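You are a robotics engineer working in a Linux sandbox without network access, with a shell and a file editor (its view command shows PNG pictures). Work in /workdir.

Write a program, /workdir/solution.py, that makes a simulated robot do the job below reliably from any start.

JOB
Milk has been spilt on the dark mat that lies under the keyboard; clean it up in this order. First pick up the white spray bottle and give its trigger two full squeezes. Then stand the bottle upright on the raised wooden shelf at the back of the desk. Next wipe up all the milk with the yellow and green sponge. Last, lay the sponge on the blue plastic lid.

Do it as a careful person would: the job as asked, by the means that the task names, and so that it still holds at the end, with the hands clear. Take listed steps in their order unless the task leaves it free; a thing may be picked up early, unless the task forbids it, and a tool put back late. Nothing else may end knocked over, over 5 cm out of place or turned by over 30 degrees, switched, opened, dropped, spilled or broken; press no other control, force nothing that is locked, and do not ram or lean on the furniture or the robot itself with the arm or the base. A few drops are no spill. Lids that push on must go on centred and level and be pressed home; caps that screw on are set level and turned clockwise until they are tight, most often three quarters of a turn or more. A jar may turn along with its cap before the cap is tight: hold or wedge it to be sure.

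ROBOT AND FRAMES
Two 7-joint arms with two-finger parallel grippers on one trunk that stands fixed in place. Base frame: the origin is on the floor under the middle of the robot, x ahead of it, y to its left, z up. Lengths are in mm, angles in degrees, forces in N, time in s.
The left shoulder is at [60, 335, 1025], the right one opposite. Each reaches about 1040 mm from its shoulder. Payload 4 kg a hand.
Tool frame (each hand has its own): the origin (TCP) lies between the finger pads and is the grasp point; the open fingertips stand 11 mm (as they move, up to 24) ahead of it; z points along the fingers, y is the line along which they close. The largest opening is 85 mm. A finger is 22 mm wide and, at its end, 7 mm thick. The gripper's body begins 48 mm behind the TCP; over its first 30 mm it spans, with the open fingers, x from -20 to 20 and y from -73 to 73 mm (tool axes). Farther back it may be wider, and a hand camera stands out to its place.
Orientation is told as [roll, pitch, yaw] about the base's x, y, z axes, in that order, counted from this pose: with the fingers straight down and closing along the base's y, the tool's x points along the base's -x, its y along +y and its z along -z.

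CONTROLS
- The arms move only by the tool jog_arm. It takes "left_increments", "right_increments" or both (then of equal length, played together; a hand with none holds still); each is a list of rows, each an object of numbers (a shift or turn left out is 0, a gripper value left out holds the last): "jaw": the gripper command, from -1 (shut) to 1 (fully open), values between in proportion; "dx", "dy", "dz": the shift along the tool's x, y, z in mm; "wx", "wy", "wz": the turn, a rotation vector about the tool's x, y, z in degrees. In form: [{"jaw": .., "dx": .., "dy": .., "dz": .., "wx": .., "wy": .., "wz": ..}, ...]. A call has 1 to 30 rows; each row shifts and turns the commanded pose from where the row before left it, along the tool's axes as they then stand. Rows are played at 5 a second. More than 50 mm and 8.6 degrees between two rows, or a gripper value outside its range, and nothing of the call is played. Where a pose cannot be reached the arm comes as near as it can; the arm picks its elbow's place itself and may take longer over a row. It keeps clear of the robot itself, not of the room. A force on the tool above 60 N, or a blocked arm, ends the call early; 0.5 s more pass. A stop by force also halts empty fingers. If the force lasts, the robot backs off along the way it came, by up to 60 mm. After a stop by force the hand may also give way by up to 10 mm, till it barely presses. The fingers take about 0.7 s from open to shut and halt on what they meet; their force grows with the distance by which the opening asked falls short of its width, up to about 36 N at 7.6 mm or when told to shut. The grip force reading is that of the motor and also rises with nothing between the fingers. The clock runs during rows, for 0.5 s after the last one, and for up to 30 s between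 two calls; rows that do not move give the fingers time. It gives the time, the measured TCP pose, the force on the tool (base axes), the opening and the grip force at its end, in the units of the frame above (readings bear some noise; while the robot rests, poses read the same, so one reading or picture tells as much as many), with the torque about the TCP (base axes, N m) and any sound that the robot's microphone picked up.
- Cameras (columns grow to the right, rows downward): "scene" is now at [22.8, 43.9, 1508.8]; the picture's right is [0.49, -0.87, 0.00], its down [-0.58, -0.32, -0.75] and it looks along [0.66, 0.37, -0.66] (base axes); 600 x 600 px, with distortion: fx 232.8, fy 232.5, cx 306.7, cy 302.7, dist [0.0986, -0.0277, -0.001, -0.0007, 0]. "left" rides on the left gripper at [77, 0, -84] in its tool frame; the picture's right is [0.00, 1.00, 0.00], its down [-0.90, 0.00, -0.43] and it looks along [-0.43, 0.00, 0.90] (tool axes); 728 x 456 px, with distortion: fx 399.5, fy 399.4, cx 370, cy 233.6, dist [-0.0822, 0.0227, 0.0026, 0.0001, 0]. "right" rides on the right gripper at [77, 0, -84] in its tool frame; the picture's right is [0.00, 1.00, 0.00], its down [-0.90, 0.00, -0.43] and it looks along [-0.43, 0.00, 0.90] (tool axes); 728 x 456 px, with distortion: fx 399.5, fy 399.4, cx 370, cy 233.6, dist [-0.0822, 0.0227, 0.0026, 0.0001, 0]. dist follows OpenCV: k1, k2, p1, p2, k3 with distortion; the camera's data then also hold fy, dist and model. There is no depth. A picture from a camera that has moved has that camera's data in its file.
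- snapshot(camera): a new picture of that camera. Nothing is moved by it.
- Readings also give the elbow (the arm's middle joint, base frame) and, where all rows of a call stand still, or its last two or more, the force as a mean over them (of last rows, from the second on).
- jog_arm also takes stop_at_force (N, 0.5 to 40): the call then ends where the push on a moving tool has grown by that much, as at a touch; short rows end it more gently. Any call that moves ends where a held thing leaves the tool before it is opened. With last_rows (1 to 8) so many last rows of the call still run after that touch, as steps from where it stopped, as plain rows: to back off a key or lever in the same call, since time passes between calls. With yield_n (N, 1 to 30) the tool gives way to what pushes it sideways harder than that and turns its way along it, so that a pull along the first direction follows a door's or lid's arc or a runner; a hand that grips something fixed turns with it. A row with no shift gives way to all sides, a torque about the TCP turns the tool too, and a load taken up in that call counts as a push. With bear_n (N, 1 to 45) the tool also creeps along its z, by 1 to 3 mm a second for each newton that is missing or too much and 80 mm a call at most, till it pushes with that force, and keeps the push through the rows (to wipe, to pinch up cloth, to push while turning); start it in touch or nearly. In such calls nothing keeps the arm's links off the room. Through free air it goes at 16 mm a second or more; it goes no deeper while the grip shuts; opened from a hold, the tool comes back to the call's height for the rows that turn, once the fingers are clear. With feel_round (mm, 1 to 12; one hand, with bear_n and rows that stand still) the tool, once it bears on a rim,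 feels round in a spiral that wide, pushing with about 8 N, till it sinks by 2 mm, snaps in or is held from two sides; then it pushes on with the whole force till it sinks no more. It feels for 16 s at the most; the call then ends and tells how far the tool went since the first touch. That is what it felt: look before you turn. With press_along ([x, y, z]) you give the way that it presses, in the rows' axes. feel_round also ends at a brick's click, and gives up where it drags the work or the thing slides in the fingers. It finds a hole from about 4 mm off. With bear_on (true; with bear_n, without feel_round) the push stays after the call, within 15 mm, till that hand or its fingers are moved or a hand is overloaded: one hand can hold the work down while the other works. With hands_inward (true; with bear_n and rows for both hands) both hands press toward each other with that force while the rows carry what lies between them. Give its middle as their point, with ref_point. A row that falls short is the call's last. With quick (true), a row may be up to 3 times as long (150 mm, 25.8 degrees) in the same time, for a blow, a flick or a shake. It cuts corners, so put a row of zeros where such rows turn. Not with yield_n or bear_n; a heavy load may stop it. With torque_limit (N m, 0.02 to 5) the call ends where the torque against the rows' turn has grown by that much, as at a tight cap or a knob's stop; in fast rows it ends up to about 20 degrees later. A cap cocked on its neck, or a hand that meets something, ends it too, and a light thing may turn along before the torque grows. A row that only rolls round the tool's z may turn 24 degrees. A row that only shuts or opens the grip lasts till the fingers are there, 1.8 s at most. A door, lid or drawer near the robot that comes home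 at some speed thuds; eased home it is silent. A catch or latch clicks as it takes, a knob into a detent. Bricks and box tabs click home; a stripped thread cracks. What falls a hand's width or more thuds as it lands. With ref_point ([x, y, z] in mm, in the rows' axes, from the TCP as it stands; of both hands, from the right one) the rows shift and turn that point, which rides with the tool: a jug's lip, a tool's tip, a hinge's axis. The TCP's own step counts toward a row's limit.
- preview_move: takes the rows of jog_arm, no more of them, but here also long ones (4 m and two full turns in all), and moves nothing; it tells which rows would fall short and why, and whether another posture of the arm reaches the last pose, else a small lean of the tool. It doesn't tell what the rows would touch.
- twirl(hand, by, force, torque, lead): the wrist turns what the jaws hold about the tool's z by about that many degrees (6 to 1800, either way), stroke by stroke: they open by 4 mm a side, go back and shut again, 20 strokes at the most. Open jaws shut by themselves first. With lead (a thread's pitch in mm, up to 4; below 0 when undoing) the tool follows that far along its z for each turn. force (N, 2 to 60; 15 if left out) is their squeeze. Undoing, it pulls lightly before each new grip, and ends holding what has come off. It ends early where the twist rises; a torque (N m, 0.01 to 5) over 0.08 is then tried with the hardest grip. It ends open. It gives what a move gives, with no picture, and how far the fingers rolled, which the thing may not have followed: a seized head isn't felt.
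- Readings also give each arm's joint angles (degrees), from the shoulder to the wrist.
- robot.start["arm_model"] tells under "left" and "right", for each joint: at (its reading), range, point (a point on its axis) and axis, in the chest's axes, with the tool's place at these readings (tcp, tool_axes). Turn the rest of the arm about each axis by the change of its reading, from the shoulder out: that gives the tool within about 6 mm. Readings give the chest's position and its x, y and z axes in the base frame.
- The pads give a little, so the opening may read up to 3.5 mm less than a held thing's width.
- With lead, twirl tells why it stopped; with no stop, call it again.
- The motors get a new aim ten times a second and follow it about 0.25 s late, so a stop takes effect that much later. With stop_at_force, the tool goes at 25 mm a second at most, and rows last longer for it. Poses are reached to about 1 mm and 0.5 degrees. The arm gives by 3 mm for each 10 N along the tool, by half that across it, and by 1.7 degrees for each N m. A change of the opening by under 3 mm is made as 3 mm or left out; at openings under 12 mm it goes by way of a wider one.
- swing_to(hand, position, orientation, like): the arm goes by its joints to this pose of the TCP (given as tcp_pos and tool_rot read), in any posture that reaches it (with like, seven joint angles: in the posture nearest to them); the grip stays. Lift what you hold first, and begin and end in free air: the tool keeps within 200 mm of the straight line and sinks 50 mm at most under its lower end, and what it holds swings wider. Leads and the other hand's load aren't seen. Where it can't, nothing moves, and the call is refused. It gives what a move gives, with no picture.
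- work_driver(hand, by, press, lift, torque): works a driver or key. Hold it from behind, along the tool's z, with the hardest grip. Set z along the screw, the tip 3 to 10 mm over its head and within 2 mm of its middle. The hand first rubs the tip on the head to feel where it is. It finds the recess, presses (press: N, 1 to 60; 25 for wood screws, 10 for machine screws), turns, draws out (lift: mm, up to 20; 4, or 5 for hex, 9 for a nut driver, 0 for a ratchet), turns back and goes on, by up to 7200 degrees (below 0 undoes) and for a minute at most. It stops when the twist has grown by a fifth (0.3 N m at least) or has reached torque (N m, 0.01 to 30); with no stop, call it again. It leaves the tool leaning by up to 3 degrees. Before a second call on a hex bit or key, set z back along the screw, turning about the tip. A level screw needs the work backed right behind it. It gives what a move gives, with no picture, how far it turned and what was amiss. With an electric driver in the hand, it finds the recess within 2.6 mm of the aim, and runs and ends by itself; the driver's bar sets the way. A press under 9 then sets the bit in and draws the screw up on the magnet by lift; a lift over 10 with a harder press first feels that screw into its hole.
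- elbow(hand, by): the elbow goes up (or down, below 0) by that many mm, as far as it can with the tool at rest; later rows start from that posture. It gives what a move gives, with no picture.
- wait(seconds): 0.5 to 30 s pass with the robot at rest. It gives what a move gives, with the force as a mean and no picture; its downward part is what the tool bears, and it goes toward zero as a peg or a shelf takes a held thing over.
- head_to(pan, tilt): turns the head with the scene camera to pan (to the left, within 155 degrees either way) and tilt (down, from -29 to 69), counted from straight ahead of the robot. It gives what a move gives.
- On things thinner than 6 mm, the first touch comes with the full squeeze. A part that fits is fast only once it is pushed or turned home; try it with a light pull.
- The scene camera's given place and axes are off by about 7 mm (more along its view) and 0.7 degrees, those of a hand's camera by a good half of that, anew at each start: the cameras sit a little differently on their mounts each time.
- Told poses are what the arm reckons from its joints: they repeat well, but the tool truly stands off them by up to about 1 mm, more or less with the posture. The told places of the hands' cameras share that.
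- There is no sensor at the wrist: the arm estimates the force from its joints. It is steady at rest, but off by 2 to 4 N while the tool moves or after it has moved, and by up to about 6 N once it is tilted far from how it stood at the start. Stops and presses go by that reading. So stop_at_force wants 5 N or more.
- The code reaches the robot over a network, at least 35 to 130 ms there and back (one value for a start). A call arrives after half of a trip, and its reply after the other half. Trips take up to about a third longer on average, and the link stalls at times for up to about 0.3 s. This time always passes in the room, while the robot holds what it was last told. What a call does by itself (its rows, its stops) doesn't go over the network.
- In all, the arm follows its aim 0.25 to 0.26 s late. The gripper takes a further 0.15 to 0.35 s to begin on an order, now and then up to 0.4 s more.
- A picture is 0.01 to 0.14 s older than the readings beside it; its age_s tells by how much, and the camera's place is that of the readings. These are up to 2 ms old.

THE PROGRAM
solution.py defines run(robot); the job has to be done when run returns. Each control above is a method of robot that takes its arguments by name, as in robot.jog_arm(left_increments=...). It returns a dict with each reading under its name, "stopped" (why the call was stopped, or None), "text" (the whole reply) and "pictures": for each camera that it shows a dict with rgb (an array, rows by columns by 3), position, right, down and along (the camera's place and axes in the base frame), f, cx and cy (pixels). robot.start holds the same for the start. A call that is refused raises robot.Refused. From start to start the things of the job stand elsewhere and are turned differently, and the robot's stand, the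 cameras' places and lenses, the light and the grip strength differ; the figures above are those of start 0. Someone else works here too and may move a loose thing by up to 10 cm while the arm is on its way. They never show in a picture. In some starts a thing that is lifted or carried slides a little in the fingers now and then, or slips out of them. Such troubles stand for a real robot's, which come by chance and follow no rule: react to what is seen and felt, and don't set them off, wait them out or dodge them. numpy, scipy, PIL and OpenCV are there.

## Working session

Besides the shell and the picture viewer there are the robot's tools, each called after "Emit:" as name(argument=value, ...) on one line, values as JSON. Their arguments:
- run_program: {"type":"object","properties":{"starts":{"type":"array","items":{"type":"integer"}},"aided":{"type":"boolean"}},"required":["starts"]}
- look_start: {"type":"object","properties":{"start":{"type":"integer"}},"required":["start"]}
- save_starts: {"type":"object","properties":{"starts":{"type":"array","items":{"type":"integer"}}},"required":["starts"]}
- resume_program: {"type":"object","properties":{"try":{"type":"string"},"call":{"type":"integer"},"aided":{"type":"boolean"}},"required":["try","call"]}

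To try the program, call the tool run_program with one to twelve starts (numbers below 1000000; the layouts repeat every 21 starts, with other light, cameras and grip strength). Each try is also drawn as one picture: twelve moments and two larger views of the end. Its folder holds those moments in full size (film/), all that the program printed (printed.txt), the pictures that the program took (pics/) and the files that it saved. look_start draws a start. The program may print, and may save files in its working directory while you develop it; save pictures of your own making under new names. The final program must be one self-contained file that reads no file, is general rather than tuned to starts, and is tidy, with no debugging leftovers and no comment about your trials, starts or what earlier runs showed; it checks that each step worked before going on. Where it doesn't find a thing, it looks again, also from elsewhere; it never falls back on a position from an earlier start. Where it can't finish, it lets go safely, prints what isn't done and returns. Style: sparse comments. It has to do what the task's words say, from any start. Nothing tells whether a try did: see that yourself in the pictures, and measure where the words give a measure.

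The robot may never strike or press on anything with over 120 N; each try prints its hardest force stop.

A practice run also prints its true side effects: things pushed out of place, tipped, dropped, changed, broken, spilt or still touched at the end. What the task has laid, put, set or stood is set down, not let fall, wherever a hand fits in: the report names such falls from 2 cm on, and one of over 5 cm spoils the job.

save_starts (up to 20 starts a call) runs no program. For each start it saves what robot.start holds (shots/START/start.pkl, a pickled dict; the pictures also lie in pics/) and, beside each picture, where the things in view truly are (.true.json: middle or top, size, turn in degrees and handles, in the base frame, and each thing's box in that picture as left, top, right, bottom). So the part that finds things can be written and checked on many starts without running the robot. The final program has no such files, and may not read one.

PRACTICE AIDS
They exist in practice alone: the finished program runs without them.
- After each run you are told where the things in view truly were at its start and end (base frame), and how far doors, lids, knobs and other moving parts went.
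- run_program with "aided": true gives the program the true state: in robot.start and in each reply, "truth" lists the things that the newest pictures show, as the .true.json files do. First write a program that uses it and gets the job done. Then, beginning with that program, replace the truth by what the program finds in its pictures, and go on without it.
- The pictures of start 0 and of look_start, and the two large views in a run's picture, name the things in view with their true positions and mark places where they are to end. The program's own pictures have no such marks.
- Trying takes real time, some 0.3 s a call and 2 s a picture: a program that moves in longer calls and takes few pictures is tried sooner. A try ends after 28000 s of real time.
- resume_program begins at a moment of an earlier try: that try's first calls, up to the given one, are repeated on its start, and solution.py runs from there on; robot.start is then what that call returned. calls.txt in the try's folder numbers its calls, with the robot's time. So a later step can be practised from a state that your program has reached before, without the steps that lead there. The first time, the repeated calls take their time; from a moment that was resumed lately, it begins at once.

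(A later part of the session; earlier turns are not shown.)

```bash
cd /workdir; cat src/c_arm.py
```

```text
# ---------------------------------------------------------------- obstacles

def block(frame, low, high, pad=0.0):
    """A box between two corners in a frame, grown all round by pad."""
    low, high = np.array(low, float), np.array(high, float)
    return frame @ shift(*(low + high) / 2), (high - low) / 2, pad


def rod(start, end, radius):
    line = end - start
    frame = shift(*start) @ turn('yz', [np.degrees(np.arctan2(np.hypot(*line[:2]), line[2])),
                                        bearing(start, end)])
    return block(frame, (0, 0, 0), (0, 0, np.linalg.norm(line)), radius)


def furniture(desk):
    keyboard = desk @ shift(-76, -600) @ turn('z', -45)
    monitor = desk @ shift(260, -700) @ turn('z', -45)
    return [
        block(desk, (-1200, -1500, 0), (600, 600, DESK_Z)),
        block(desk, (275, -467, DESK_Z), (560, 255, SHELF_Z)),
        block(desk, (275, -470, SHELF_Z), (560, -440, 1010)),
        block(desk, (275, 228, SHELF_Z), (560, 258, 1010)),
        block(desk, (535, -467, SHELF_Z), (560, 255, 1010)),
        block(desk, (590, -1500, 0), (700, 1000, 2500)),
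        block(desk, (250, -730, DESK_Z), (600, -470, 1030)),
        rod(apply(desk, (23, 50, 821)), apply(desk, (-4, 450, 832)), 30),
        block(keyboard, (0, -480, DESK_Z), (220, 0, 740)),
        block(monitor, (-40, -640, DESK_Z), (200, 40, 1200)),
    ]


TRUNK = [
    block(shift(), (-100, -470, 0), (167, 470, 740)),
    rod(np.array([60, 335, 745.]), np.array([60, 335, 1025.]), 55),
    rod(np.array([60, -335, 745.]), np.array([60, -335, 1025.]), 55),
    rod(np.array([-40, 0, 745.]), np.array([-40, 0, 1500.]), 60),
    rod(np.array([0, 0, 1450.]), np.array([0, 0, 1550.]), 100),
]

# Balls as (x, y, z, radius): a hand in its tool frame, and the loads in their own frames.
HAND_BALLS = np.array([(0, 46, 0, 12), (0, -46, 0, 12), (0, 52, -58, 24), (0, -52, -58, 24),
                       (77, 0, -96, 32), (0, 0, -90, 44), (0, 0, -165, 66), (0, 0, -240, 52)], float)

Load = namedtuple('Load', 'balls kg')
NO_LOAD = Load(np.zeros((0, 4)), 0)
LOADS = {
    'bottle': Load(np.array([(24, 0, 48, 32), (-24, 0, 48, 32), (20, 0, 100, 33), (-20, 0, 100, 33),
                             (0, 0, 160, 28), (18, 0, 245, 30), (-35, 0, 240, 30)], float), 0.82),
    'sponge': Load(np.array([(x, y, 27, 12) for x in (-38, 0, 38) for y in (-22, 0, 22)], float), 0),
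}

# The most that the shoulder holds up without sagging, in N m.
SHOULDER_TORQUE = 33.4


def moved(pose, load):
    return Load(np.column_stack([apply(pose, load.balls[:, :3]), load.balls[:, 3]]), load.kg)


class Obstacles:
    def __init__(self, blocks):
        frames, halves, self.pads = map(np.array, zip(*blocks))
        self.axes = np.hstack(list(frames[:, :3, :3]))
        self.offsets = np.einsum('mj,mji->mi', frames[:, :3, 3], frames[:, :3, :3]).ravel()
        self.halves = halves.ravel()

    def clearance(self, centres, radii):
        beyond = np.maximum(np.abs(centres @ self.axes - self.offsets) - self.halves, 0) ** 2
        distances = np.sqrt(beyond[..., 0::3] + beyond[..., 1::3] + beyond[..., 2::3]) - self.pads
        return (distances.min(-1) - radii).min(-1)


# ---------------------------------------------------------------- arms

class Arm:
    """Kinematics of one arm, for many postures at once."""

    def __init__(self, model, chest):
        self.reference = np.array(model['at'], float)
        self.low, self.high = np.array(model['range'], float).T
        self.points = apply(chest, model['point'])
        axes = np.array(model['axis'], float) @ chest[:3, :3].T
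        self.axes = axes / np.linalg.norm(axes, axis=1)[:, None]
        self.skews = np.array([np.cross(np.eye(3), axis) for axis in self.axes])
        self.tool = shift(*model['tcp'])
        self.tool[:3, :3] = np.array(model['tool_axes']).T
        self.tool = chest @ self.tool
        tool, joints, axes = (part[0] for part in self.forward(np.zeros((1, 7))))
        self.shoulder, self.upright = joints[1], tool[:3, :3]
        self.upper, self.fore, self.hand = np.diff([*joints[[1, 3, 5], 2], tool[2, 3]])
        self.signs = np.round(axes[:, 1] + axes[:, 2])

    def forward(self, q):
        """Tool poses, and a point on each joint's axis with its direction."""
        angles = np.radians(q - self.reference)[..., None, None]
        turns = np.eye(3) + np.sin(angles) * self.skews + (1 - np.cos(angles)) * (self.skews @ self.skews)
        steps = np.tile(np.eye(4), (len(q), 7, 1, 1))
        steps[..., :3, :3] = turns
        steps[..., :3, 3] = self.points - np.einsum('njab,jb->nja', turns, self.points)
        for i in range(1, 7):
            steps[:, i] = steps[:, i - 1] @ steps[:, i]
        joints = np.einsum('njab,jb->nja', steps[..., :3, :3], self.points) + steps[..., :3, 3]
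        return steps[:, 6] @ self.tool, joints, np.einsum('njab,jb->nja', steps[..., :3, :3], self.axes)

    def stretch(self, pose):
        return np.linalg.norm(pose[:3, 3] - self.hand * pose[:3, 2] - self.shoulder)

    def reaches(self, route, spare=0):
        return all(255 + spare < self.stretch(pose) < self.upper + self.fore - 12 - spare for pose in route)

    def postures(self, pose):
        """Joint angles for a tool pose, with the elbow at places all round its upper arc."""
        if not self.reaches([pose]):
            return np.zeros((0, 7))
        wrist = pose[:3, 3] - self.hand * pose[:3, 2] - self.shoulder
        length = np.linalg.norm(wrist)
        line = wrist / length
        side = np.cross(line, (0, 0, 1))
        side /= np.linalg.norm(side)
        along = (self.upper ** 2 - self.fore ** 2 + length ** 2) / (2 * length)
        swivel, lean, bend = cuboid(np.radians(np.arange(-90, 91, 15)), (1, -1), (1, -1)).T
        elbow = along * line + np.sqrt(self.upper ** 2 - along ** 2) * (
            np.outer(np.cos(swivel), np.cross(side, line)) + np.outer(np.sin(swivel), side))

        def polar(direction, sign):
            return np.column_stack([np.arctan2(sign * direction[:, 1], sign * direction[:, 0]),
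                                    sign * np.arccos(np.clip(direction[:, 2], -1, 1))])

        first = polar(elbow / self.upper, lean)
        frame = Rotation.from_euler('ZY', first)
        second = polar(frame.inv().apply(wrist - elbow) / self.fore, 1)
        frame = frame * Rotation.from_euler('ZY', second)
        rest = frame.inv().as_matrix() @ pose[:3, :3] @ self.upright.T
        roll = np.arctan2(bend * rest[:, 2, 1], -bend * rest[:, 2, 0])
        q = np.degrees(np.column_stack([first, second, polar(rest[:, :, 2], bend), roll])) * self.signs
        return q[self.room(q) > 3]

    def room(self, q):
        return np.minimum(q - self.low, self.high - q).min(1)

    def strength(self, q, load):
        """The torque that the shoulder has to spare under the weight of arm and load."""
        tool, joints, axes = self.forward(q)
        levers = np.stack([joints[:, 3], joints[:, 5], tool[:, :3, 3]], 1) - joints[:, 1:2]
        moment = 9.81e-3 * np.array([1.98, 1.9, 1.03 + load.kg]) @ levers
        return SHOULDER_TORQUE - np.abs(np.cross(moment, axes[:, 1])[:, 2])

    def clearance(self, q, obstacles, load=NO_LOAD):
        tool, joints, _ = self.forward(q)
        balls = np.vstack([HAND_BALLS, load.balls])
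        hand = np.einsum('nab,kb->nka', tool[:, :3, :3], balls[:, :3]) + tool[:, None, :3, 3]
        shoulder, elbow, wrist = joints[:, 1:2], joints[:, 3:4], joints[:, 5:6]
        upper = shoulder + np.array([0.45, 0.65, 0.85, 1])[:, None] * (elbow - shoulder)
        fore = elbow + np.array([0.25, 0.5, 0.75, 1])[:, None] * (wrist - elbow)
        radii = np.r_[np.full(4, 70), np.full(4, 62), balls[:, 3]]
        own = np.linalg.norm(hand[:, :, None] - upper[:, None], axis=-1).min(2) - balls[:, 3] - 65
        return np.minimum(obstacles.clearance(np.hstack([upper, fore, hand]), radii), own.min(1))

    def margins(self, q, obstacles, load):
        """What is left to the joints' ends, to the obstacles, of strength and to a straight wrist."""
        return np.column_stack([self.room(q), self.clearance(q, obstacles, load),
                                self.strength(q, load), np.abs(q[:, 5])])

    def follow(self, q, start, route, obstacles, load=NO_LOAD, given=False):
        """Play straight moves from each posture, as the controller would.

        Returns the end postures and their merit, which is -inf where the route fails.
        A given posture may be a tight one already, but must not get any tighter.
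        """
        q = np.array(q, float).reshape(-1, 7)
        floors = np.tile([2.0, 0.0, 0.0], (len(q), 1))
        if given:
            floors = np.minimum(floors, self.margins(q, obstacles, load)[:, :3] - (1, 2, 0.4))
        slack = np.tile([30.0, 15.0, 2.5, 20.0], (len(q), 1))
        alive = np.arange(len(q) if self.reaches(route) else 0)
        for pose in subdivide(start, route, 45, 10):
            if not len(alive):
                break
            now = q[alive]
            for _ in range(3):
                tool, joints, axes = self.forward(now)
                error = np.hstack([(pose[:3, 3] - tool[:, :3, 3]) / 300,
                                   np.cross(tool[:, :3, :3], pose[:3, :3], axis=-2).sum(2) / 2])
                jacobian = np.concatenate([np.cross(axes, tool[:, None, :3, 3] - joints) / 300, axes], 2)
                gram = jacobian.transpose(0, 2, 1) @ jacobian + 1e-3 * np.eye(6)
                now = now + np.degrees(jacobian @ np.linalg.solve(gram, error[..., None]))[..., 0]
            q[alive] = now
            slack[alive] = np.minimum(slack[alive], self.margins(now, obstacles, load))
            alive = alive[(slack[alive, :3] > floors[alive]).all(1) & (np.abs(error).max(1) < 0.015)]
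        merit = np.full(len(q), -np.inf)
        merit[alive] = slack[alive] @ (1, 1.5, 4, 0.5) - 10
        return q, merit

    def blocks(self, q):
        tool, joints, _ = (part[0] for part in self.forward(np.array([q])))
        return ([rod(joints[1], joints[3], 65), rod(joints[3], joints[5], 58)]
                + [block(tool, ball[:3], ball[:3], ball[3]) for ball in HAND_BALLS])


class Hand:
    """One arm with its gripper and camera."""

    def __init__(self, robot, name, readings):
        self.robot, self.name, self.readings = robot, name, readings
        chest = shift(*readings['chest position'])
        self.arm = Arm(readings['arm_model'][name], chest)
        self.camera_error = mounting_error(View(readings['pictures'][name]), self.pose)
        self.clicks = 0

    @property
    def pose(self):
        return (shift(*self.readings[self.name + '_tcp_pos'])
                @ turn('xyz', self.readings[self.name + '_tool_rot']) @ FINGERS_DOWN)

    @property
    def joints(self):
        return np.array(self.readings[self.name + '_joint angles'], float)

    @property
    def width(self):
        return self.readings[self.name + '_grip_width']

    @property
    def grip(self):
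        return self.readings[self.name + '_grip_force']

    def view(self, picture=None):
        if picture is None:
            self.readings.update(self.robot.wait(seconds=0.5))
            picture = self.robot.snapshot(camera=self.name)['pictures'][self.name]
        view = View(picture, self.pose[:3, :3] @ self.camera_error)
        for side in (1, -1):
            pad = side * (self.width / 2 + np.array([0.5, 12]))
            view.hide(apply(self.pose, cuboid((-11, 12), pad, (-30, 24 - 0.13 * self.width))))
            view.hide(apply(self.pose, cuboid((-15, 20), (pad[1] - side * 8, side * 75), (-55, -15))))
        return view

    def play(self, poses, openings=None, **options):
        """One row to each pose; returns why the call was stopped, if it was."""
        rows, last = [], self.pose
        for index, pose in enumerate(poses):
            step = np.r_[(np.linalg.inv(last) @ pose)[:3, 3], rotation_vector(last, pose)]
            rows.append(dict(zip(('dx', 'dy', 'dz', 'wx', 'wy', 'wz'), step.tolist())))
            if openings is not None:
                rows[-1]['jaw'] = float(np.clip(openings[index] / 42.5 - 1, -1, 1))
            last = pose
        reply = self.robot.jog_arm(**{self.name + '_increments': rows}, **options)
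        self.readings.update(reply)
        self.clicks += 'click' in reply['text']
        return reply['stopped']

    def jaw(self, opening):
        self.play([self.pose] * 6, [opening] * 6)

    def glide(self, route, step=40, angle=7, tolerance=9):
        poses = subdivide(self.pose, route, step, angle)
        for first in range(0, len(poses), 30):
            stopped = self.play(poses[first:first + 30])
            distance, swing = gap(self.pose, poses[first:first + 30][-1])
            if stopped or distance > tolerance or swing > tolerance / 2:
                raise Trouble(f'the {self.name} arm did not get there: {stopped or "it fell short"}')

    def feel(self, pose, force, step=3):
        """Move toward a pose until something pushes back; returns whether it did."""
        return bool(self.play(subdivide(self.pose, [pose], step, 3)[:30], stop_at_force=force))

    def rehearse(self, route, obstacles, load=NO_LOAD):
        return self.arm.follow(self.joints, self.pose, route, obstacles, load, given=True)

    def can_swing(self, goal, obstacles):
        count = 3 + int(np.abs(goal - self.joints).max() / 4)
        clear = self.arm.clearance(np.linspace(self.joints, goal, count), obstacles)
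        return clear.min() > min(20, clear[0] - 2, clear[-1] - 2)

    def swing(self, goal):
        """Go straight in joint space, in pieces short enough to keep to that line."""
        start = self.joints
        count = int(np.ceil(np.abs(goal - start).max() / 45))
        for q in np.linspace(start, goal, count + 1)[1:]:
            pose = self.arm.forward(q[None])[0][0]
            angles = Rotation.from_matrix((pose @ FINGERS_DOWN)[:3, :3]).as_euler('xyz', degrees=True)
            try:
                reply = self.robot.swing_to(hand=self.name, position=pose[:3, 3].tolist(),
                                            orientation=angles.tolist(), like=q.tolist())
            except self.robot.Refused:
                return False
            self.readings.update(reply)
            if reply['stopped']:
                raise Trouble(f'the {self.name} arm was stopped: {reply["stopped"]}')
        return True
```

```bash
cd /workdir; cat src/d_job.py
```

```text
# ---------------------------------------------------------------- the job

LIFT = 48
YAWS = range(0, 360, 20)

# tool and held: the tool's pose in the thing's frame when gripping and when carrying;
# wide and shut: the openings asked before and in the grip; widths: what a good grip reads;
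# sink: how far the loosened hand goes down before it opens.
Grasp = namedtuple('Grasp', 'cost tool held wide shut widths sink', defaults=[0])


def head_grasp(heading, pitch):
    tool = backed(shift(z=255) @ aim(heading, pitch), 2)
    return Grasp(0.5 * max(0, 65 - pitch) + (4 if heading == 0 else 0), tool, tool, 85, 0, (21, 31))


def neck_grasp(offset):
    tool = backed(shift(z=195) @ aim(180 + offset, 2), 4)
    return Grasp(abs(offset) ** 2 / 300, tool, tool, 80 if abs(offset) <= 40 else 56, 0, (25, 35), 11)


def sponge_grasp(heading, pitch):
    return Grasp(0.3 * abs(pitch - 55), shift(z=31) @ aim(heading, pitch),
                 shift(z=40) @ aim(0, pitch), 76, 36, (24, 50))


HEAD_GRASPS = [head_grasp(heading, pitch) for heading in (180, 0) for pitch in (90, 75, 60, 50)]
NECK_GRASPS = [neck_grasp(offset) for offset in range(-80, 81, 20)]
BOTTLE_GRASPS = HEAD_GRASPS + NECK_GRASPS + [head_grasp(heading, 40) for heading in (180, 0)]
SPONGE_GRASPS = [sponge_grasp(heading, pitch) for heading in (0, 180) for pitch in (45, 55, 70, 85)]


def pinch_pose(side):
    """The second hand across trigger and collar, its camera below and clear of the first hand."""
    return shift(-15.5, 0, 205) @ aim(side, 5) @ turn('z', 180)


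def level(pose, height):
    return shift(*pose[:2, 3], height) @ turn('z', heading_of(pose))


def strokes(points, heading, shrink):
    """Places of the sponge that rub it to and fro well beyond the points, the middle lane first."""
    frame = shift(*points[:, :2].mean(0), DESK_Z) @ turn('z', heading)
    local = apply(np.linalg.inv(frame), points)
    (back, right), (front, left) = local.min(0)[:2], local.max(0)[:2]
    first, last = min(back + 6, 0), max(front - 6, 0)
    lanes = np.linspace(first, last, 1 + int(np.ceil((last - first) / 35)))
    ends = right - 35 + shrink, left + 35 - shrink
    return [frame @ shift(min(lane, last - shrink), ends[i])
            for lane in sorted(lanes, key=abs) for i in (0, 1, 0)]


class Job:
    def __init__(self, robot):
        self.robot = robot
        self.readings = dict(robot.start)
        self.hands = [Hand(robot, name, self.readings) for name in ('left', 'right')]
        self.holder, self.helper = self.hands
        self.desk = None
        self.where = {}
        self.blocked = []
        self.puddles = []
        self.unwiped = None
        self.holding = None
        self.pinching = False
        self.squeezes = 0

    # ------------------------------------------------------------ the room

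    def obstacles(self, hand, ignore=()):
        other = self.helper if hand is self.holder else self.holder
        blocks = TRUNK + other.arm.blocks(other.joints)
        if self.desk is None:
            return Obstacles(blocks + [block(shift(), (-2000, -2000, 0), (2000, 2000, 1030))])
        blocks += furniture(self.desk)
        if 'bottle' not in self.where:
            blocks.append(block(self.desk, (-250, -600, DESK_Z), (280, 170, 985)))
        sizes = {'bottle': ((-45, -15, 0), (40, 15, 260), 22),
                 'sponge': ((-35, -20, 0), (35, 20, 40), 26),
                 'lid': ((-190, -135, 0), (190, 135, 44), 25)}
        blocks += [block(pose, *sizes[name]) for name, pose in self.where.items()
                   if name not in ignore and not (self.holding and self.holding[0].name == name)]
        return Obstacles(blocks)

    def support_height(self, pose):
        """The height of what lies under this place, or None off the furniture."""
        x, y, _ = apply(np.linalg.inv(self.desk), pose[:3, 3])
        if (np.abs(apply(np.linalg.inv(self.where['lid']), pose[:3, 3])[:2]) < (200, 145)).all():
            return LID_Z
        if 280 < x < 550 and -460 < y < 250 and pose[2, 3] > SHELF_Z - 50:
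            return SHELF_Z
        return DESK_Z if -290 < x < 400 and -800 < y < 180 else None

    def in_reach(self, hand, point, spread):
        """Headings about the line from the hand's shoulder to a point, each with its offset."""
        line = bearing(hand.arm.shoulder, point)
        return [(line + offset, abs(offset)) for offset in range(-spread, spread + 1, 15)]

    # ------------------------------------------------------------ planning

    def plans(self, hand, options, ignore, onward):
        """Rank the ways into the first pose of each route, by how well the rest then goes."""
        arm, around, past = hand.arm, self.obstacles(hand), self.obstacles(hand, ignore)
        ranked = []
        for cost, route, grasp in sorted(options, key=lambda option: option[0]):
            if not arm.reaches(route) or (len(ranked) > 20 and 55 - cost < ranked[0][0]):
                continue
            top = raised(route[0], 90) if len(arm.postures(raised(route[0], 90))) > 4 else route[0]
            entries = arm.postures(top)
            direct, swung = hand.rehearse(route[:1], around), arm.follow(entries, top, route[:1], around)
            merit = np.r_[direct[1], swung[1]]
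            effort = np.r_[gap(hand.pose, route[0])[0] / 100,
                           8 + np.abs(entries - hand.joints).sum(1) / 40]
            good = np.flatnonzero(np.isfinite(merit))
            q, later = arm.follow(np.vstack([direct[0], swung[0]])[good], route[0], route[1:], past)
            merit = np.minimum(merit[good], later)
            if onward and np.isfinite(merit).any():
                merit = self.outlook(arm, q, merit, route[-1], past, *onward(grasp, route[-1]))
            ranked += [(value - cost - effort[i], entries[i - 1] if i else None, route, grasp)
                       for i, value in zip(good, merit) if np.isfinite(value)]
            ranked.sort(key=lambda plan: -plan[0])
        return ranked

    @staticmethod
    def outlook(arm, q, merit, start, obstacles, load, options):
        """Each posture's merit once the best of the routes that may follow is counted in."""
        good, best, found = np.isfinite(merit), np.full(len(q), -np.inf), 0
        options = [option for option in options if arm.reaches(option[1], 5)]
        for cost, route, _ in sorted(options, key=lambda option: option[0])[:30]:
            later = arm.follow(q[good], start, route, obstacles, load, given=True)[1]
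            best[good] = np.maximum(best[good], np.minimum(merit[good], later) - cost)
            found += np.isfinite(later).any()
            if found == 3:
                break
        return best

    def travel(self, hand, options, ignore=(), onward=None):
        """Take an empty hand to the start of the best (cost, route, tag); returns the tag."""
        for _ in range(4):
            ranked, around = self.plans(hand, options, ignore, onward), self.obstacles(hand)
            if not ranked:
                return None
            clear = (plan for plan in ranked if plan[1] is None or hand.can_swing(plan[1], around))
            for _, entry, route, tag in itertools.islice(clear, 3):
                if entry is None or (hand.can_swing(entry, around) and hand.swing(entry)):
                    hand.glide(route[:1])
                    return tag
            self.rise(hand)
        return None

    def rise(self, hand):
        obstacles = self.obstacles(hand, ('sponge', 'lid'))
        for back, up in ((0, 150), (80, 120), (0, 80), (80, 40), (80, 0)):
            route = [raised(backed(hand.pose, back), up)]
            if np.isfinite(hand.rehearse(route, obstacles)[1][0]):
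                return hand.glide(route)

    def park(self, hand):
        """Take the hand up and aside; returns whether it is there."""
        side = np.sign(hand.arm.shoulder[1])
        options = [(0, [shift(x, side * y, 1170) @ aim(heading, 90)], True)
                   for x, y in ((380, 420), (300, 560)) for heading in (180, 90, -90, 0)]
        aside = any(gap(hand.pose, route[0])[0] < 20 for _, route, _ in options)
        return aside or self.travel(hand, options)

    def best_carry(self, load, options, ignore=()):
        """The best (cost, route, tag) for the loaded hand, as (route, tag)."""
        hand, obstacles, found = self.holder, self.obstacles(self.holder, ignore), []
        for cost, route, tag in sorted(options, key=lambda option: option[0]):
            merit = hand.rehearse(route, obstacles, load)[1][0] if hand.arm.reaches(route) else -np.inf
            if np.isfinite(merit):
                found.append((merit - cost, route, tag))
                if len(found) == 12:
                    break
        if not found:
            raise NoRoute(f'no way to carry the {self.holding[0].name} there')
        return max(found, key=lambda option: option[0])[1:]

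    @staticmethod
    def load(thing, grasp):
        return moved(np.linalg.inv(grasp.held), LOADS[thing.name])

    def placings(self, thing, spots):
        """Routes that carry a thing level to each (cost, spot), lower it and let it go."""
        spots = [(cost + 50 * sum(gap(spot, other)[0] < 100 for other in self.blocked), spot)
                 for cost, spot in spots]

        def onward(grasp, start):
            here, options = start @ np.linalg.inv(grasp.held), []
            for cost, spot in spots:
                route = over(start, raised(spot, LIFT) @ grasp.held) + [spot @ grasp.held]
                if self.holder.arm.reaches([backed(route[-1], 100)], 10):
                    distance, swing = gap(here, spot)
                    options.append((cost + distance / 40 + swing / 12, route, spot))
            return self.load(thing, grasp), options
        return onward

    # ------------------------------------------------------------ looking

    def scene_view(self, pan, tilt):
        self.readings.update(self.robot.head_to(pan=float(pan), tilt=float(tilt)))
        self.readings.update(self.robot.wait(seconds=0.5))
        view = View(self.robot.snapshot(camera='scene')['pictures']['scene'])
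        seen = None if self.desk is None else fit_desk([view], self.desk)
        if seen is not None and np.less(gap(seen, self.desk), (70, 4)).all():
            view.correct(self.desk @ np.linalg.inv(seen))
        return view

    def views_of(self, point):
        """Pictures of a place from one side after another."""
        hand, point = self.holder, point + (0, 0, 110)
        for side, distance in ((0, 540), (-45, 480), (45, 480)):
            stand = shift(0.3 * distance - 77, 0, 84 - 0.95 * distance)
            options = [(offset / 4 + pitch, [shift(*point) @ aim(heading + side, pitch) @ stand], True)
                       for heading, offset in self.in_reach(hand, point, 45) for pitch in (30, 40, 55)]
            if self.travel(hand, options):
                yield hand.view()
            if side == 0:
                yield self.scene_view(bearing((0, 0), point), 45)

    def spot(self, views, thing):
        pose = search(views, thing, lambda pose, height: self.support_height(pose) == height,
                      self.where.get(thing.name))
        if pose is None:
            return False
        if thing is SPONGE:
            pose = level(pose, self.support_height(pose) or DESK_Z)
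            if abs(wrap(heading_of(pose) - heading_of(self.where.get('sponge', pose)))) > 90:
                pose = pose @ turn('z', 180)
        self.where[thing.name] = pose
        return True

    def locate(self, thing):
        """Find the thing from where the hand is or, failing that, from elsewhere."""
        if self.spot([self.holder.view()], thing):
            return
        self.rise(self.holder)
        places = [apply(self.desk, (x, -290, DESK_Z)) for x in (0, -150, 150)]
        if thing.name in self.where:
            places.insert(0, self.where[thing.name][:3, 3])
        if not any(self.spot([view], thing) for place in places for view in self.views_of(place)):
            raise Trouble(f'the {thing.name} is not seen standing anywhere')

    def find_desk(self):
        def lookouts():
            pictures = self.readings['pictures']
            yield [View(pictures['scene'])] + [hand.view(pictures[hand.name]) for hand in self.hands]
            for hand in self.hands:
                self.park(hand)
            for pan in (0, 45, -45, 90, -90):
                yield [self.scene_view(pan, 50)] + [hand.view() for hand in self.hands]

        for views in lookouts():
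            lid = search(views, LID, lambda pose, height: height == DESK_Z)
            self.desk = None if lid is None else fit_desk(views, lid)
            if self.desk is not None:
                self.where['lid'] = lid
                return views
        raise Trouble('the desk with its shelf and the lid is nowhere to be seen')

    def masked(self, view):
        """The view without what bottle and sponge cover."""
        for thing in (BOTTLE, SPONGE):
            if thing.name in self.where:
                for points, _ in thing.parts:
                    middle = points.mean(0)
                    view.hide(apply(self.where[thing.name], points + 8 * np.sign(points - middle)))
        return view

    def find_milk(self):
        for place in ((-50, -500), (-230, -620), (100, -600)):
            for view in self.views_of(apply(self.desk, (*place, DESK_Z))):
                puddles = MatMap([self.masked(view)], self.desk).puddles()
                if puddles:
                    self.puddles = puddles
                    return
        raise Trouble('no milk is to be seen on the mat')

    def survey(self):
        views = self.find_desk()
        shelf = apply(self.desk, (410, -110, SHELF_Z))
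        self.holder, self.helper = sorted(
            self.hands, key=lambda hand: np.linalg.norm(hand.arm.shoulder - shelf))
        for thing in (BOTTLE, SPONGE):
            self.spot(views, thing)
        self.park(self.helper)
        view = next(self.views_of(apply(self.desk, (20, -330, DESK_Z))))
        for thing in (BOTTLE, SPONGE):
            if not self.spot([view], thing) and thing.name not in self.where:
                self.locate(thing)
        self.puddles = MatMap([self.masked(view)], self.desk).puddles()
        if not self.puddles:
            self.find_milk()

    # ------------------------------------------------------------ taking and leaving

    def still_held(self):
        """Whether anything is between the fingers; their force dips for a moment when a load slides."""
        hand, grasp = self.holder, self.holding[1]
        for looks_left in (2, 1, 0):
            if hand.width > grasp.shut + 10 or (hand.width > 10 and hand.grip > 2.5):
                return True
            if looks_left:
                self.readings.update(self.robot.wait(seconds=0.7))
        return False

    def carry(self, route, step=20):
        """Move the load along a route, making sure of it after each leg."""
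        thing, grasp = self.holding
< truncated lines 311-379 >
...hand, (thing, grasp) = self.holder, self.holding
        if grasp.sink and 20 < hand.width < 40:
            # The bottle's collar may lie on the fingers, which would drag it aside as they open.
            hand.jaw(hand.width + 12)
            hand.feel(raised(hand.pose, -grasp.sink), 10)
        hand.jaw(grasp.wide)
        self.holding = None
        obstacles = self.obstacles(hand, (thing.name, 'lid', 'sponge'))
        for back, up in ((130, 0), (100, 0), (70, 30), (0, 100)):
            route = [raised(backed(hand.pose, back), up)]
            if np.isfinite(hand.rehearse(route, obstacles)[1][0]):
                hand.glide(route, 25)
                break
        self.locate(thing)

    def place(self, spots):
        """Set the load down on the best of the (cost, spot), let go and look at it."""
        hand, (thing, grasp) = self.holder, self.holding
        load, options = self.placings(thing, spots)(grasp, hand.pose)
        route, spot = self.best_carry(load, options, ('lid',) if thing is SPONGE else ())
        self.carry(route[:-1])
        self.touch_down(route[-1])
        self.where[thing.name] = spot
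        self.release()

    def free_spots(self, thing):
        """Places on the bare desk, turned so that the thing is easy to take again."""
        arm, obstacles = self.holder.arm, self.obstacles(self.holder, (thing.name,))
        grasps = NECK_GRASPS if thing is BOTTLE else SPONGE_GRASPS[1:2]
        spots = []
        for x, y, yaw in itertools.product(range(-170, 146, 45), range(-350, -214, 45), YAWS):
            spot = self.desk @ shift(x, y, DESK_Z) @ turn('z', yaw)
            balls = moved(spot, LOADS[thing.name]).balls
            costs = []
            for grasp in grasps:
                tool = spot @ grasp.tool
                askew = abs(wrap(bearing((0, 0), tool[:2, 2]) - bearing(arm.shoulder, spot[:3, 3])))
                if askew < 65 and arm.reaches([backed(tool, 130), tool], 45):
                    costs.append(grasp.cost + askew / 10)
            if costs and obstacles.clearance(balls[:, :3], balls[:, 3]) > 12:
                spots.append((min(costs), spot))
        return spots

    def take(self, thing, grasps, onward):
        """Pick the thing up, first moving it to a handier place if need be."""
        for moves_left in (2, 1, 0):
            if self.pick(thing, grasps, onward):
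                return
            spots = [(cost, spot) for cost, spot in self.free_spots(thing)
                     if np.greater(gap(spot, self.where[thing.name]), (60, 30)).any()]
            others = BOTTLE_GRASPS if thing is BOTTLE else SPONGE_GRASPS
            if not moves_left or not self.pick(thing, others, self.placings(thing, spots)):
                break
            self.place(spots)
        name, before = self.holder.name, self.where[thing.name]
        self.locate(thing)
        if gap(before, self.where[thing.name])[0] < 15:
            self.park(self.holder)
            self.holder, self.helper = self.helper, self.holder
        raise Trouble(f'the {name} hand has no way to take the {thing.name}')

    def lower(self):
        """Take the load straight down; returns whether it has come to rest or left the hand."""
        hand, last = self.holder, np.inf
        for _ in range(12):
            touched = hand.feel(raised(hand.pose, -40), 7, 2)
            if not self.still_held() or (touched and abs(hand.pose[2, 3] - last) < 2):
                return True
            last = hand.pose[2, 3]
        return False

    def let_go(self):
        """Free both hands without dropping anything."""
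        if self.pinching:
            self.withdraw_helper()
        if self.holding and self.still_held():
            try:
                self.place(self.free_spots(self.holding[0]))
            except Trouble:
                if not (self.holding and self.lower()):
                    raise
        if self.holding:
            thing, grasp = self.holding
            pose = self.holder.pose @ np.linalg.inv(grasp.held)
            self.where[thing.name] = level(pose, self.support_height(pose) or DESK_Z)
            self.release()

    # ------------------------------------------------------------ the bottle

    def stations(self):
        """Where the second hand can work the lifted bottle's trigger, as (cost, pose, side).

        Poses that aim the nozzle at the milk come cheapest.
        """
        arm, milk = self.helper.arm, self.puddles[0].mean(0)
        obstacles = Obstacles(TRUNK + furniture(self.desk))
        found = []
        for x, y, side in itertools.product(range(-170, 131, 60), (-340, -290, -240, -90, -20), (90, -90)):
            height = self.support_height(self.desk @ shift(x, y))
            point, kept = apply(self.desk, (x, y, height + LIFT)), 0
            for miss in sorted(range(-120, 121, 20), key=abs):
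                station = shift(*point) @ turn('z', bearing(milk, point) + miss)
                pinch = station @ pinch_pose(side)
                if kept < 3 and arm.reaches([backed(pinch, 130), pinch], 25):
                    start = backed(pinch, 130)
                    merit = arm.follow(arm.postures(start), start, [pinch], obstacles)[1]
                    if len(merit) and merit.max() > 35:
                        kept += 1
                        cost = 0.3 * (abs(miss) + max(0, abs(miss) - 30)) + 20 * (height == LID_Z)
                        found.append((cost + 0.5 * (62 - merit.max()), station, side))
        return found

    def withdraw_helper(self):
        hand = self.helper
        hand.jaw(76)
        if not self.still_held():
            # A bottle that has slipped may hang on these fingers: let it down first.
            hand.feel(raised(hand.pose, -LIFT), 20)
        hand.glide([backed(hand.pose, 130)], 25)
        self.pinching = False

    def squeeze(self, pinch, side):
        """One full stroke; the hand shifts as it shuts so that the rear finger stays on the collar."""
        hand, toward_tail = self.helper, np.sign(pinch_pose(side)[0, 1])
        poses = [pinch @ shift(y=toward_tail * 1.8 * k) for k in range(5)]
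        openings = [65, 61, 57, 53, 49]
        hand.jaw(openings[0])
        clicks = hand.clicks
        hand.play(poses[1:], openings[1:])
        hand.play([poses[-1]] * 6, [38] * 6)
        full = 44 < hand.width < 57 and (hand.clicks > clicks or (hand.width < 50 and hand.grip > 14))
        self.squeezes += full
        hand.play(poses[-2::-1], openings[-2::-1])
        hand.play([pinch] * 6, [76] * 6)
        if not full:
            raise Trouble('the trigger did not go all the way')

    def spray(self):
        if self.squeezes == 2:
            return
        stations, holder, helper = self.stations(), self.holder, self.helper

        def to_station(grasp, start):
            options = []
            for cost, station, side in stations:
                distance, swing = gap(start, station @ grasp.held)
                options.append((cost + distance / 40 + swing / 12, over(start, station @ grasp.held),
                                (station, side)))
            return self.load(BOTTLE, grasp), options

        self.take(BOTTLE, HEAD_GRASPS, to_station)
        grasp = self.holding[1]
        for _ in range(4):
            route, (station, side) = self.best_carry(*to_station(grasp, holder.pose))
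            self.carry(route)
            pinch = station @ pinch_pose(side)
            if self.travel(helper, [(0, [backed(pinch, 130), pinch], True)]):
                break
            stations = [other for other in stations if other[1] is not station]
        else:
            raise Trouble('the second hand cannot get to the trigger')
        helper.jaw(76)
        for distance in (130, 60):
            helper.glide([backed(station @ pinch_pose(side), distance)], 25)
            self.pinching = True
            expected = holder.pose @ np.linalg.inv(grasp.held)
            station = hanging_pose(helper.view(), expected)
            if station is None or not self.still_held():
                raise Trouble('the bottle is not in the hand')
            self.holding = BOTTLE, grasp._replace(held=np.linalg.inv(station) @ holder.pose)
            if station[2, 3] < expected[2, 3] - 12 or gap(station, expected)[1] > 10:
                raise Trouble('the bottle has slid in the fingers')
        pinch = station @ pinch_pose(side)
        helper.glide([pinch], 12)
        while self.squeezes < 2:
            if not self.still_held():
                raise Trouble('the bottle is not in the hand')
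            self.squeeze(pinch, side)
        self.withdraw_helper()
        station = hanging_pose(helper.view(), station)
        if station is not None:
            self.holding = BOTTLE, grasp._replace(held=np.linalg.inv(station) @ holder.pose)
        self.park(helper)
        self.place(self.free_spots(BOTTLE))

    def is_shelved(self):
        pose = self.where['bottle']
        return abs(pose[2, 3] - SHELF_Z) < 5 and pose[2, 2] > 0.99

    def shelve(self):
        self.park(self.helper)
        places = [shift(x, y, SHELF_Z) @ turn('z', yaw)
                  for x, y, yaw in itertools.product((410, 385, 360), range(-270, 51, 80), YAWS)]
        spots = [(np.hypot((place[0, 3] - 410) * 1.5, place[1, 3] + 110) / 12, self.desk @ place)
                 for place in places if apply(place, BOTTLE.parts[0][0])[:, 0].min() > 320]
        if not self.is_shelved():
            self.take(BOTTLE, NECK_GRASPS, self.placings(BOTTLE, spots))
            self.place(spots)
        if not self.is_shelved():
            raise Trouble('the bottle does not stand on the shelf')

    # ------------------------------------------------------------ the sponge

    def wipings(self, points, backs=(0,)):
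        """Routes that look at these points from so far back, come down, wipe them and rise again."""
        def onward(grasp, start):
            options, middle = [], points.mean(0)
            for (heading, offset), shrink in itertools.product(
                    self.in_reach(self.holder, middle, 150), (0, 12, 24)):
                rub = [place @ grasp.held for place in strokes(points, heading, shrink)]
                above = shift(*middle - rub[0][:3, 3]) @ rub[0] @ shift(-28, 0, -205)
                lookouts = [shift(*apply(turn('z', heading), (-back, 0, 0))) @ above for back in backs]
                route = [*lookouts, raised(rub[0], 30), *rub, raised(rub[-1], LIFT)]
                options.append((offset / 10 + shrink + gap(start, above)[1] / 12, route, rub))
            return self.load(SPONGE, grasp), options
        return onward

    def scan(self, lookouts):
        """Map the mat from several places, since the sponge hides a part of it from each."""
        views = []
        for lookout in lookouts:
            self.carry([lookout], 30)
            views.append(self.masked(self.holder.view()))
        return MatMap(views, self.desk)

    def rub(self, points):
        hand = self.holder
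        route, rub = self.best_carry(*self.wipings(points)(self.holding[1], hand.pose))
        self.carry(route[:2], 30)
        self.touch_down(rub[0])
        depth = hand.pose[2, 3] - rub[0][2, 3] - 3
        for _ in range(4):
            hand.glide([raised(pose, depth) for pose in rub], 14, tolerance=20)
        self.carry(route[-1:], 15)

    def wipe(self):
        hand, backs = self.holder, (100, 50, 0)
        if self.unwiped is None and not self.holding:
            self.find_milk()
        while self.puddles:
            onward = self.wipings(self.puddles[0], backs)
            if not self.holding:
                self.take(SPONGE, SPONGE_GRASPS, onward)
            lookouts = self.best_carry(*onward(self.holding[1], hand.pose))[0][:len(backs)]
            if self.unwiped is None:
                self.unwiped = self.scan(lookouts)
                self.puddles[0] = next((points for points in self.unwiped.puddles() if np.linalg.norm(
                    points.mean(0) - self.puddles[0].mean(0)) < 25), self.puddles[0])
            self.rub(self.puddles[0])
            for tries_left in (3, 2, 1, 0):
                patches = self.scan(lookouts).leftovers(self.unwiped, self.puddles[0])
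                if not patches or not tries_left:
                    break
                for points in patches[:3]:
                    with contextlib.suppress(NoRoute):
                        self.rub(points)
            if patches:
                print('A pale mark stays on the mat however often it is wiped.')
            self.puddles, self.unwiped = self.puddles[1:], None

    def lay_sponge(self):
        def spots():
            return [(np.hypot(x, y) / 3, self.where['lid'] @ shift(x, y, LID_Z - DESK_Z) @ turn('z', yaw))
                    for x, y, yaw in itertools.product(range(-105, 106, 35), range(-70, 71, 35), YAWS)]

        def on_lid():
            sponge = apply(np.linalg.inv(self.where['lid']), self.where['sponge'][:3, 3])
            return not self.holding and (np.abs(sponge[:2]) < (145, 95)).all()

        self.find_lid()
        if not on_lid():
            if not self.holding:
                self.take(SPONGE, SPONGE_GRASPS, self.placings(SPONGE, spots()))
            self.place(spots())
            self.find_lid()
        if not on_lid():
            raise Trouble('the sponge does not lie on the lid')

    def find_lid(self):
        """Follow the lid if it has been moved."""
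        known = self.where['lid']
        views = [self.holder.view(), self.scene_view(bearing((0, 0), known[:3, 3]), 50)]
        lid = search(views, LID, lambda pose, height: height == DESK_Z and gap(pose, known)[0] < 250, known)
        if lid is not None and gap(lid, known)[0] < 150:
            if match(views, LID, lid) > 1.05 * match(views, LID, known):
                self.where['lid'] = lid

    def finish(self):
        if not all([self.park(hand) for hand in self.hands]):
            raise Trouble('an arm has no way to go aside')


def run(robot):
    """Do the steps in their order; after trouble, free the hands and take the step up again."""
    job = Job(robot)
    steps = [(job.survey, 'finding the things'),
             (job.spray, 'squeezing the trigger twice'),
             (job.shelve, 'standing the bottle on the shelf'),
             (job.wipe, 'wiping up the milk'),
             (job.lay_sponge, 'laying the sponge on the lid'),
             (job.finish, 'taking the hands away')]
    for index, (step, name) in enumerate(steps):
        for attempt in range(8):
            try:
                if attempt:
                    job.let_go()
                step()
                break
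            except (Trouble, robot.Refused) as trouble:
                print(f'Trouble while {name}: {trouble}.')
        else:
            with contextlib.suppress(Trouble, robot.Refused):
                job.let_go()
            print('Not done: ' + '; '.join(name for _, name in steps[index:]) + '.')
            return
```

View /workdir/pics/d.png

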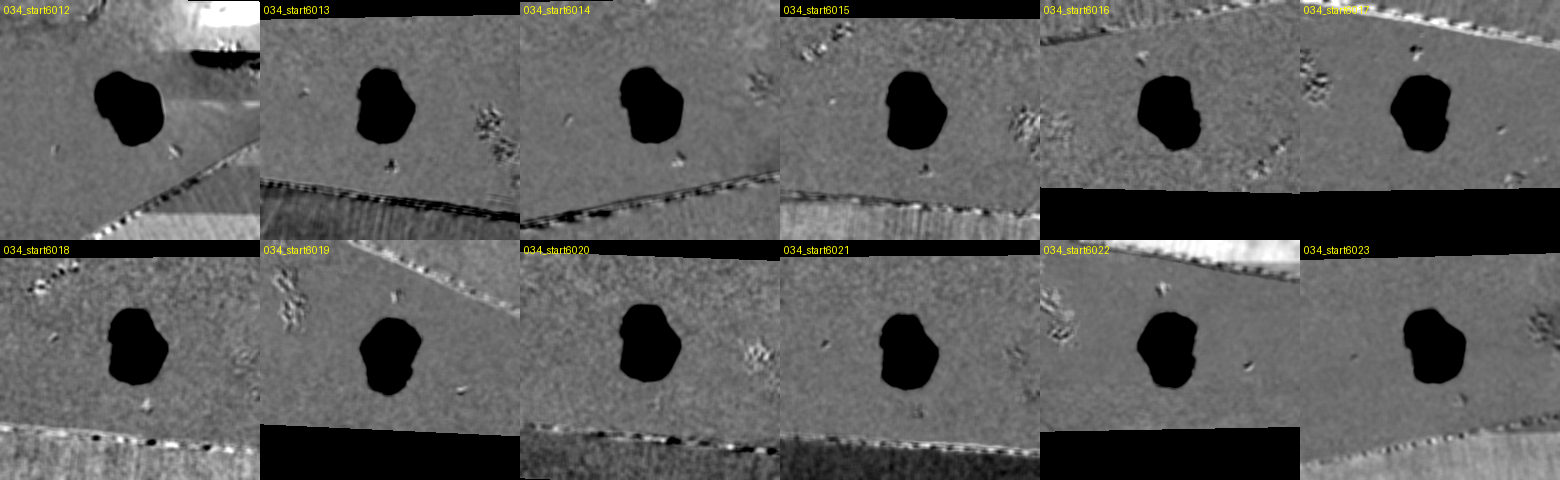

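```bash
cd /workdir; sed -n 305,385p src/d_job.py; ls runs/035_start6035; cat runs/035_start6035/printed.txt; sed -n 45,110p runs/035_start6035/calls.txt | cut -c1-200
```

```text
                self.readings.update(self.robot.wait(seconds=0.7))
        return False

    def carry(self, route, step=20):
        """Move the load along a route, making sure of it after each leg."""
        thing, grasp = self.holding
        for pose in route:
            self.holder.glide([pose], step, 5)
            self.where[thing.name] = pose @ np.linalg.inv(grasp.held)
            if not self.still_held():
                raise Trouble(f'the {thing.name} is not in the hand')

    def approach(self, thing, grasp):
        """Close in on the thing, looking on the way; False if it is not where it was."""
        hand, lookout = self.holder, self.holder.pose
        hand.jaw(grasp.wide)
        for distance in (60, 35):
            before = self.where[thing.name]
            if not self.spot([hand.view()], thing) or np.greater(
                    gap(before, self.where[thing.name]), (15, 12)).any():
                hand.glide([lookout], 25)
                self.locate(thing)
                return False
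            hand.glide([backed(self.where[thing.name] @ grasp.tool, distance)], 20)
        return True

    def pick(self, thing, grasps, onward):
        """Lift the thing in a grasp that suits what follows; False if there is no such grasp."""
        hand, ignore = self.holder, (thing.name, 'lid') if thing is SPONGE else (thing.name,)
        for _ in range(5):
            tools = [(grasp, self.where[thing.name] @ grasp.tool) for grasp in grasps]
            grasp = self.travel(hand, [(grasp.cost, [backed(tool, 130), tool, raised(tool, LIFT)], grasp)
                                       for grasp, tool in tools], ignore, onward)
            if grasp is None:
                return False
            if self.approach(thing, grasp):
                break
            grasps = [other._replace(cost=other.cost + 8 * (other is grasp)) for other in grasps]
        else:
            raise Trouble(f'the {thing.name} is never where it was seen')
        tool = self.where[thing.name] @ grasp.tool
        hand.feel(tool, 12, 5)
        self.holding = thing, grasp
        arrived = gap(hand.pose, tool)[0] < 10
        if arrived:
            hand.jaw(grasp.shut)
        if not (arrived and self.still_held() and grasp.widths[0] < hand.width < grasp.widths[1]):
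            self.release()
            raise Trouble(f'the fingers missed the {thing.name}')
        self.carry([raised(tool, LIFT)], 12)
        return True

    def touch_down(self, tool):
        """Lower the load until it rests: at this pose of the tool, or higher if it has slid."""
        hand, (thing, grasp), last = self.holder, self.holding, np.inf
        spot = tool @ np.linalg.inv(grasp.held)
        # Only on the shelf is nothing loose that a high touch could be on.
        leeway = 40 if spot[2, 3] > SHELF_Z - 1 else 20
        for _ in range(5):
            touched = hand.feel(raised(tool, -12), 5, 2.5)
            height = hand.pose[2, 3] - tool[2, 3]
            again = touched and abs(height - last) < 1.5
            if not self.still_held():
                raise Trouble(f'the {thing.name} is not in the hand')
            if (height < 4 and (touched or thing is SPONGE)) or (again and height < leeway):
                return
            if again:
                break
            last = height
        self.blocked.append(spot)
        raise Trouble(f'the {thing.name} finds no rest there')

    def release(self):
        """Open the fingers, draw back and see where the thing is."""
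        hand, (thing, grasp) = self.holder, self.holding
        if grasp.sink and 20 < hand.width < 40:
            # The bottle's collar may lie on the fingers, which would drag it aside as they open.
            hand.jaw(hand.width + 12)
            hand.feel(raised(hand.pose, -grasp.sink), 10)
        hand.jaw(grasp.wide)
        self.holding = None
calls.txt
film
film.png
pics
printed.txt
solution.py
Trouble while standing the bottle on the shelf: the left arm did not get there: stopped in row 4 (left hand): the arm was blocked (upper arm on something outside); the commanded pose is now the measured one.
45 82.1 s jog_arm
46 84.8 s jog_arm
47 89.4 s jog_arm
48 92.0 s jog_arm
49 93.8 s jog_arm
50 94.8 s wait
51 94.9 s snapshot
52 97.7 s swing_to
53 100.1 s swing_to
54 101.3 s jog_arm
55 103.5 s jog_arm
56 104.5 s wait
57 104.6 s snapshot
58 105.5 s jog_arm
59 106.6 s wait
60 106.7 s snapshot
61 112.3 s jog_arm
62 115.3 s jog_arm
63 116.3 s wait
64 116.4 s snapshot
65 117.9 s jog_arm
66 119.0 s wait
67 119.0 s snapshot
68 120.3 s jog_arm
69 122.5 s jog_arm
70 125.2 s jog_arm
71 126.8 s jog_arm
72 128.7 s jog_arm
73 133.8 s jog_arm
74 136.2 s jog_arm
75 138.1 s jog_arm
76 139.1 s wait
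77 139.2 s snapshot
78 144.6 s jog_arm
79 146.7 s jog_arm
80 147.8 s wait
81 147.8 s snapshot
82 149.5 s jog_arm
83 152.1 s swing_to
84 154.6 s swing_to
85 157.2 s swing_to
86 158.5 s jog_arm
87 160.8 s jog_arm
88 161.9 s wait
89 161.9 s snapshot
90 163.9 s jog_arm
91 164.9 s wait
92 165.0 s snapshot
93 166.5 s jog_arm
94 168.5 s jog_arm
95 170.8 s jog_arm
96 172.2 s jog_arm
97 175.1 s jog_arm
98 180.9 s jog_arm
99 185.9 s jog_arm
100 188.1 s jog_arm
101 189.4 s jog_arm
102 191.6 s jog_arm
103 193.4 s jog_arm
104 194.4 s wait
105 194.5 s snapshot
106 197.9 s jog_arm
107 198.9 s wait
108 199.0 s snapshot
109 202.2 s jog_arm
110 204.3 s jog_arm
```

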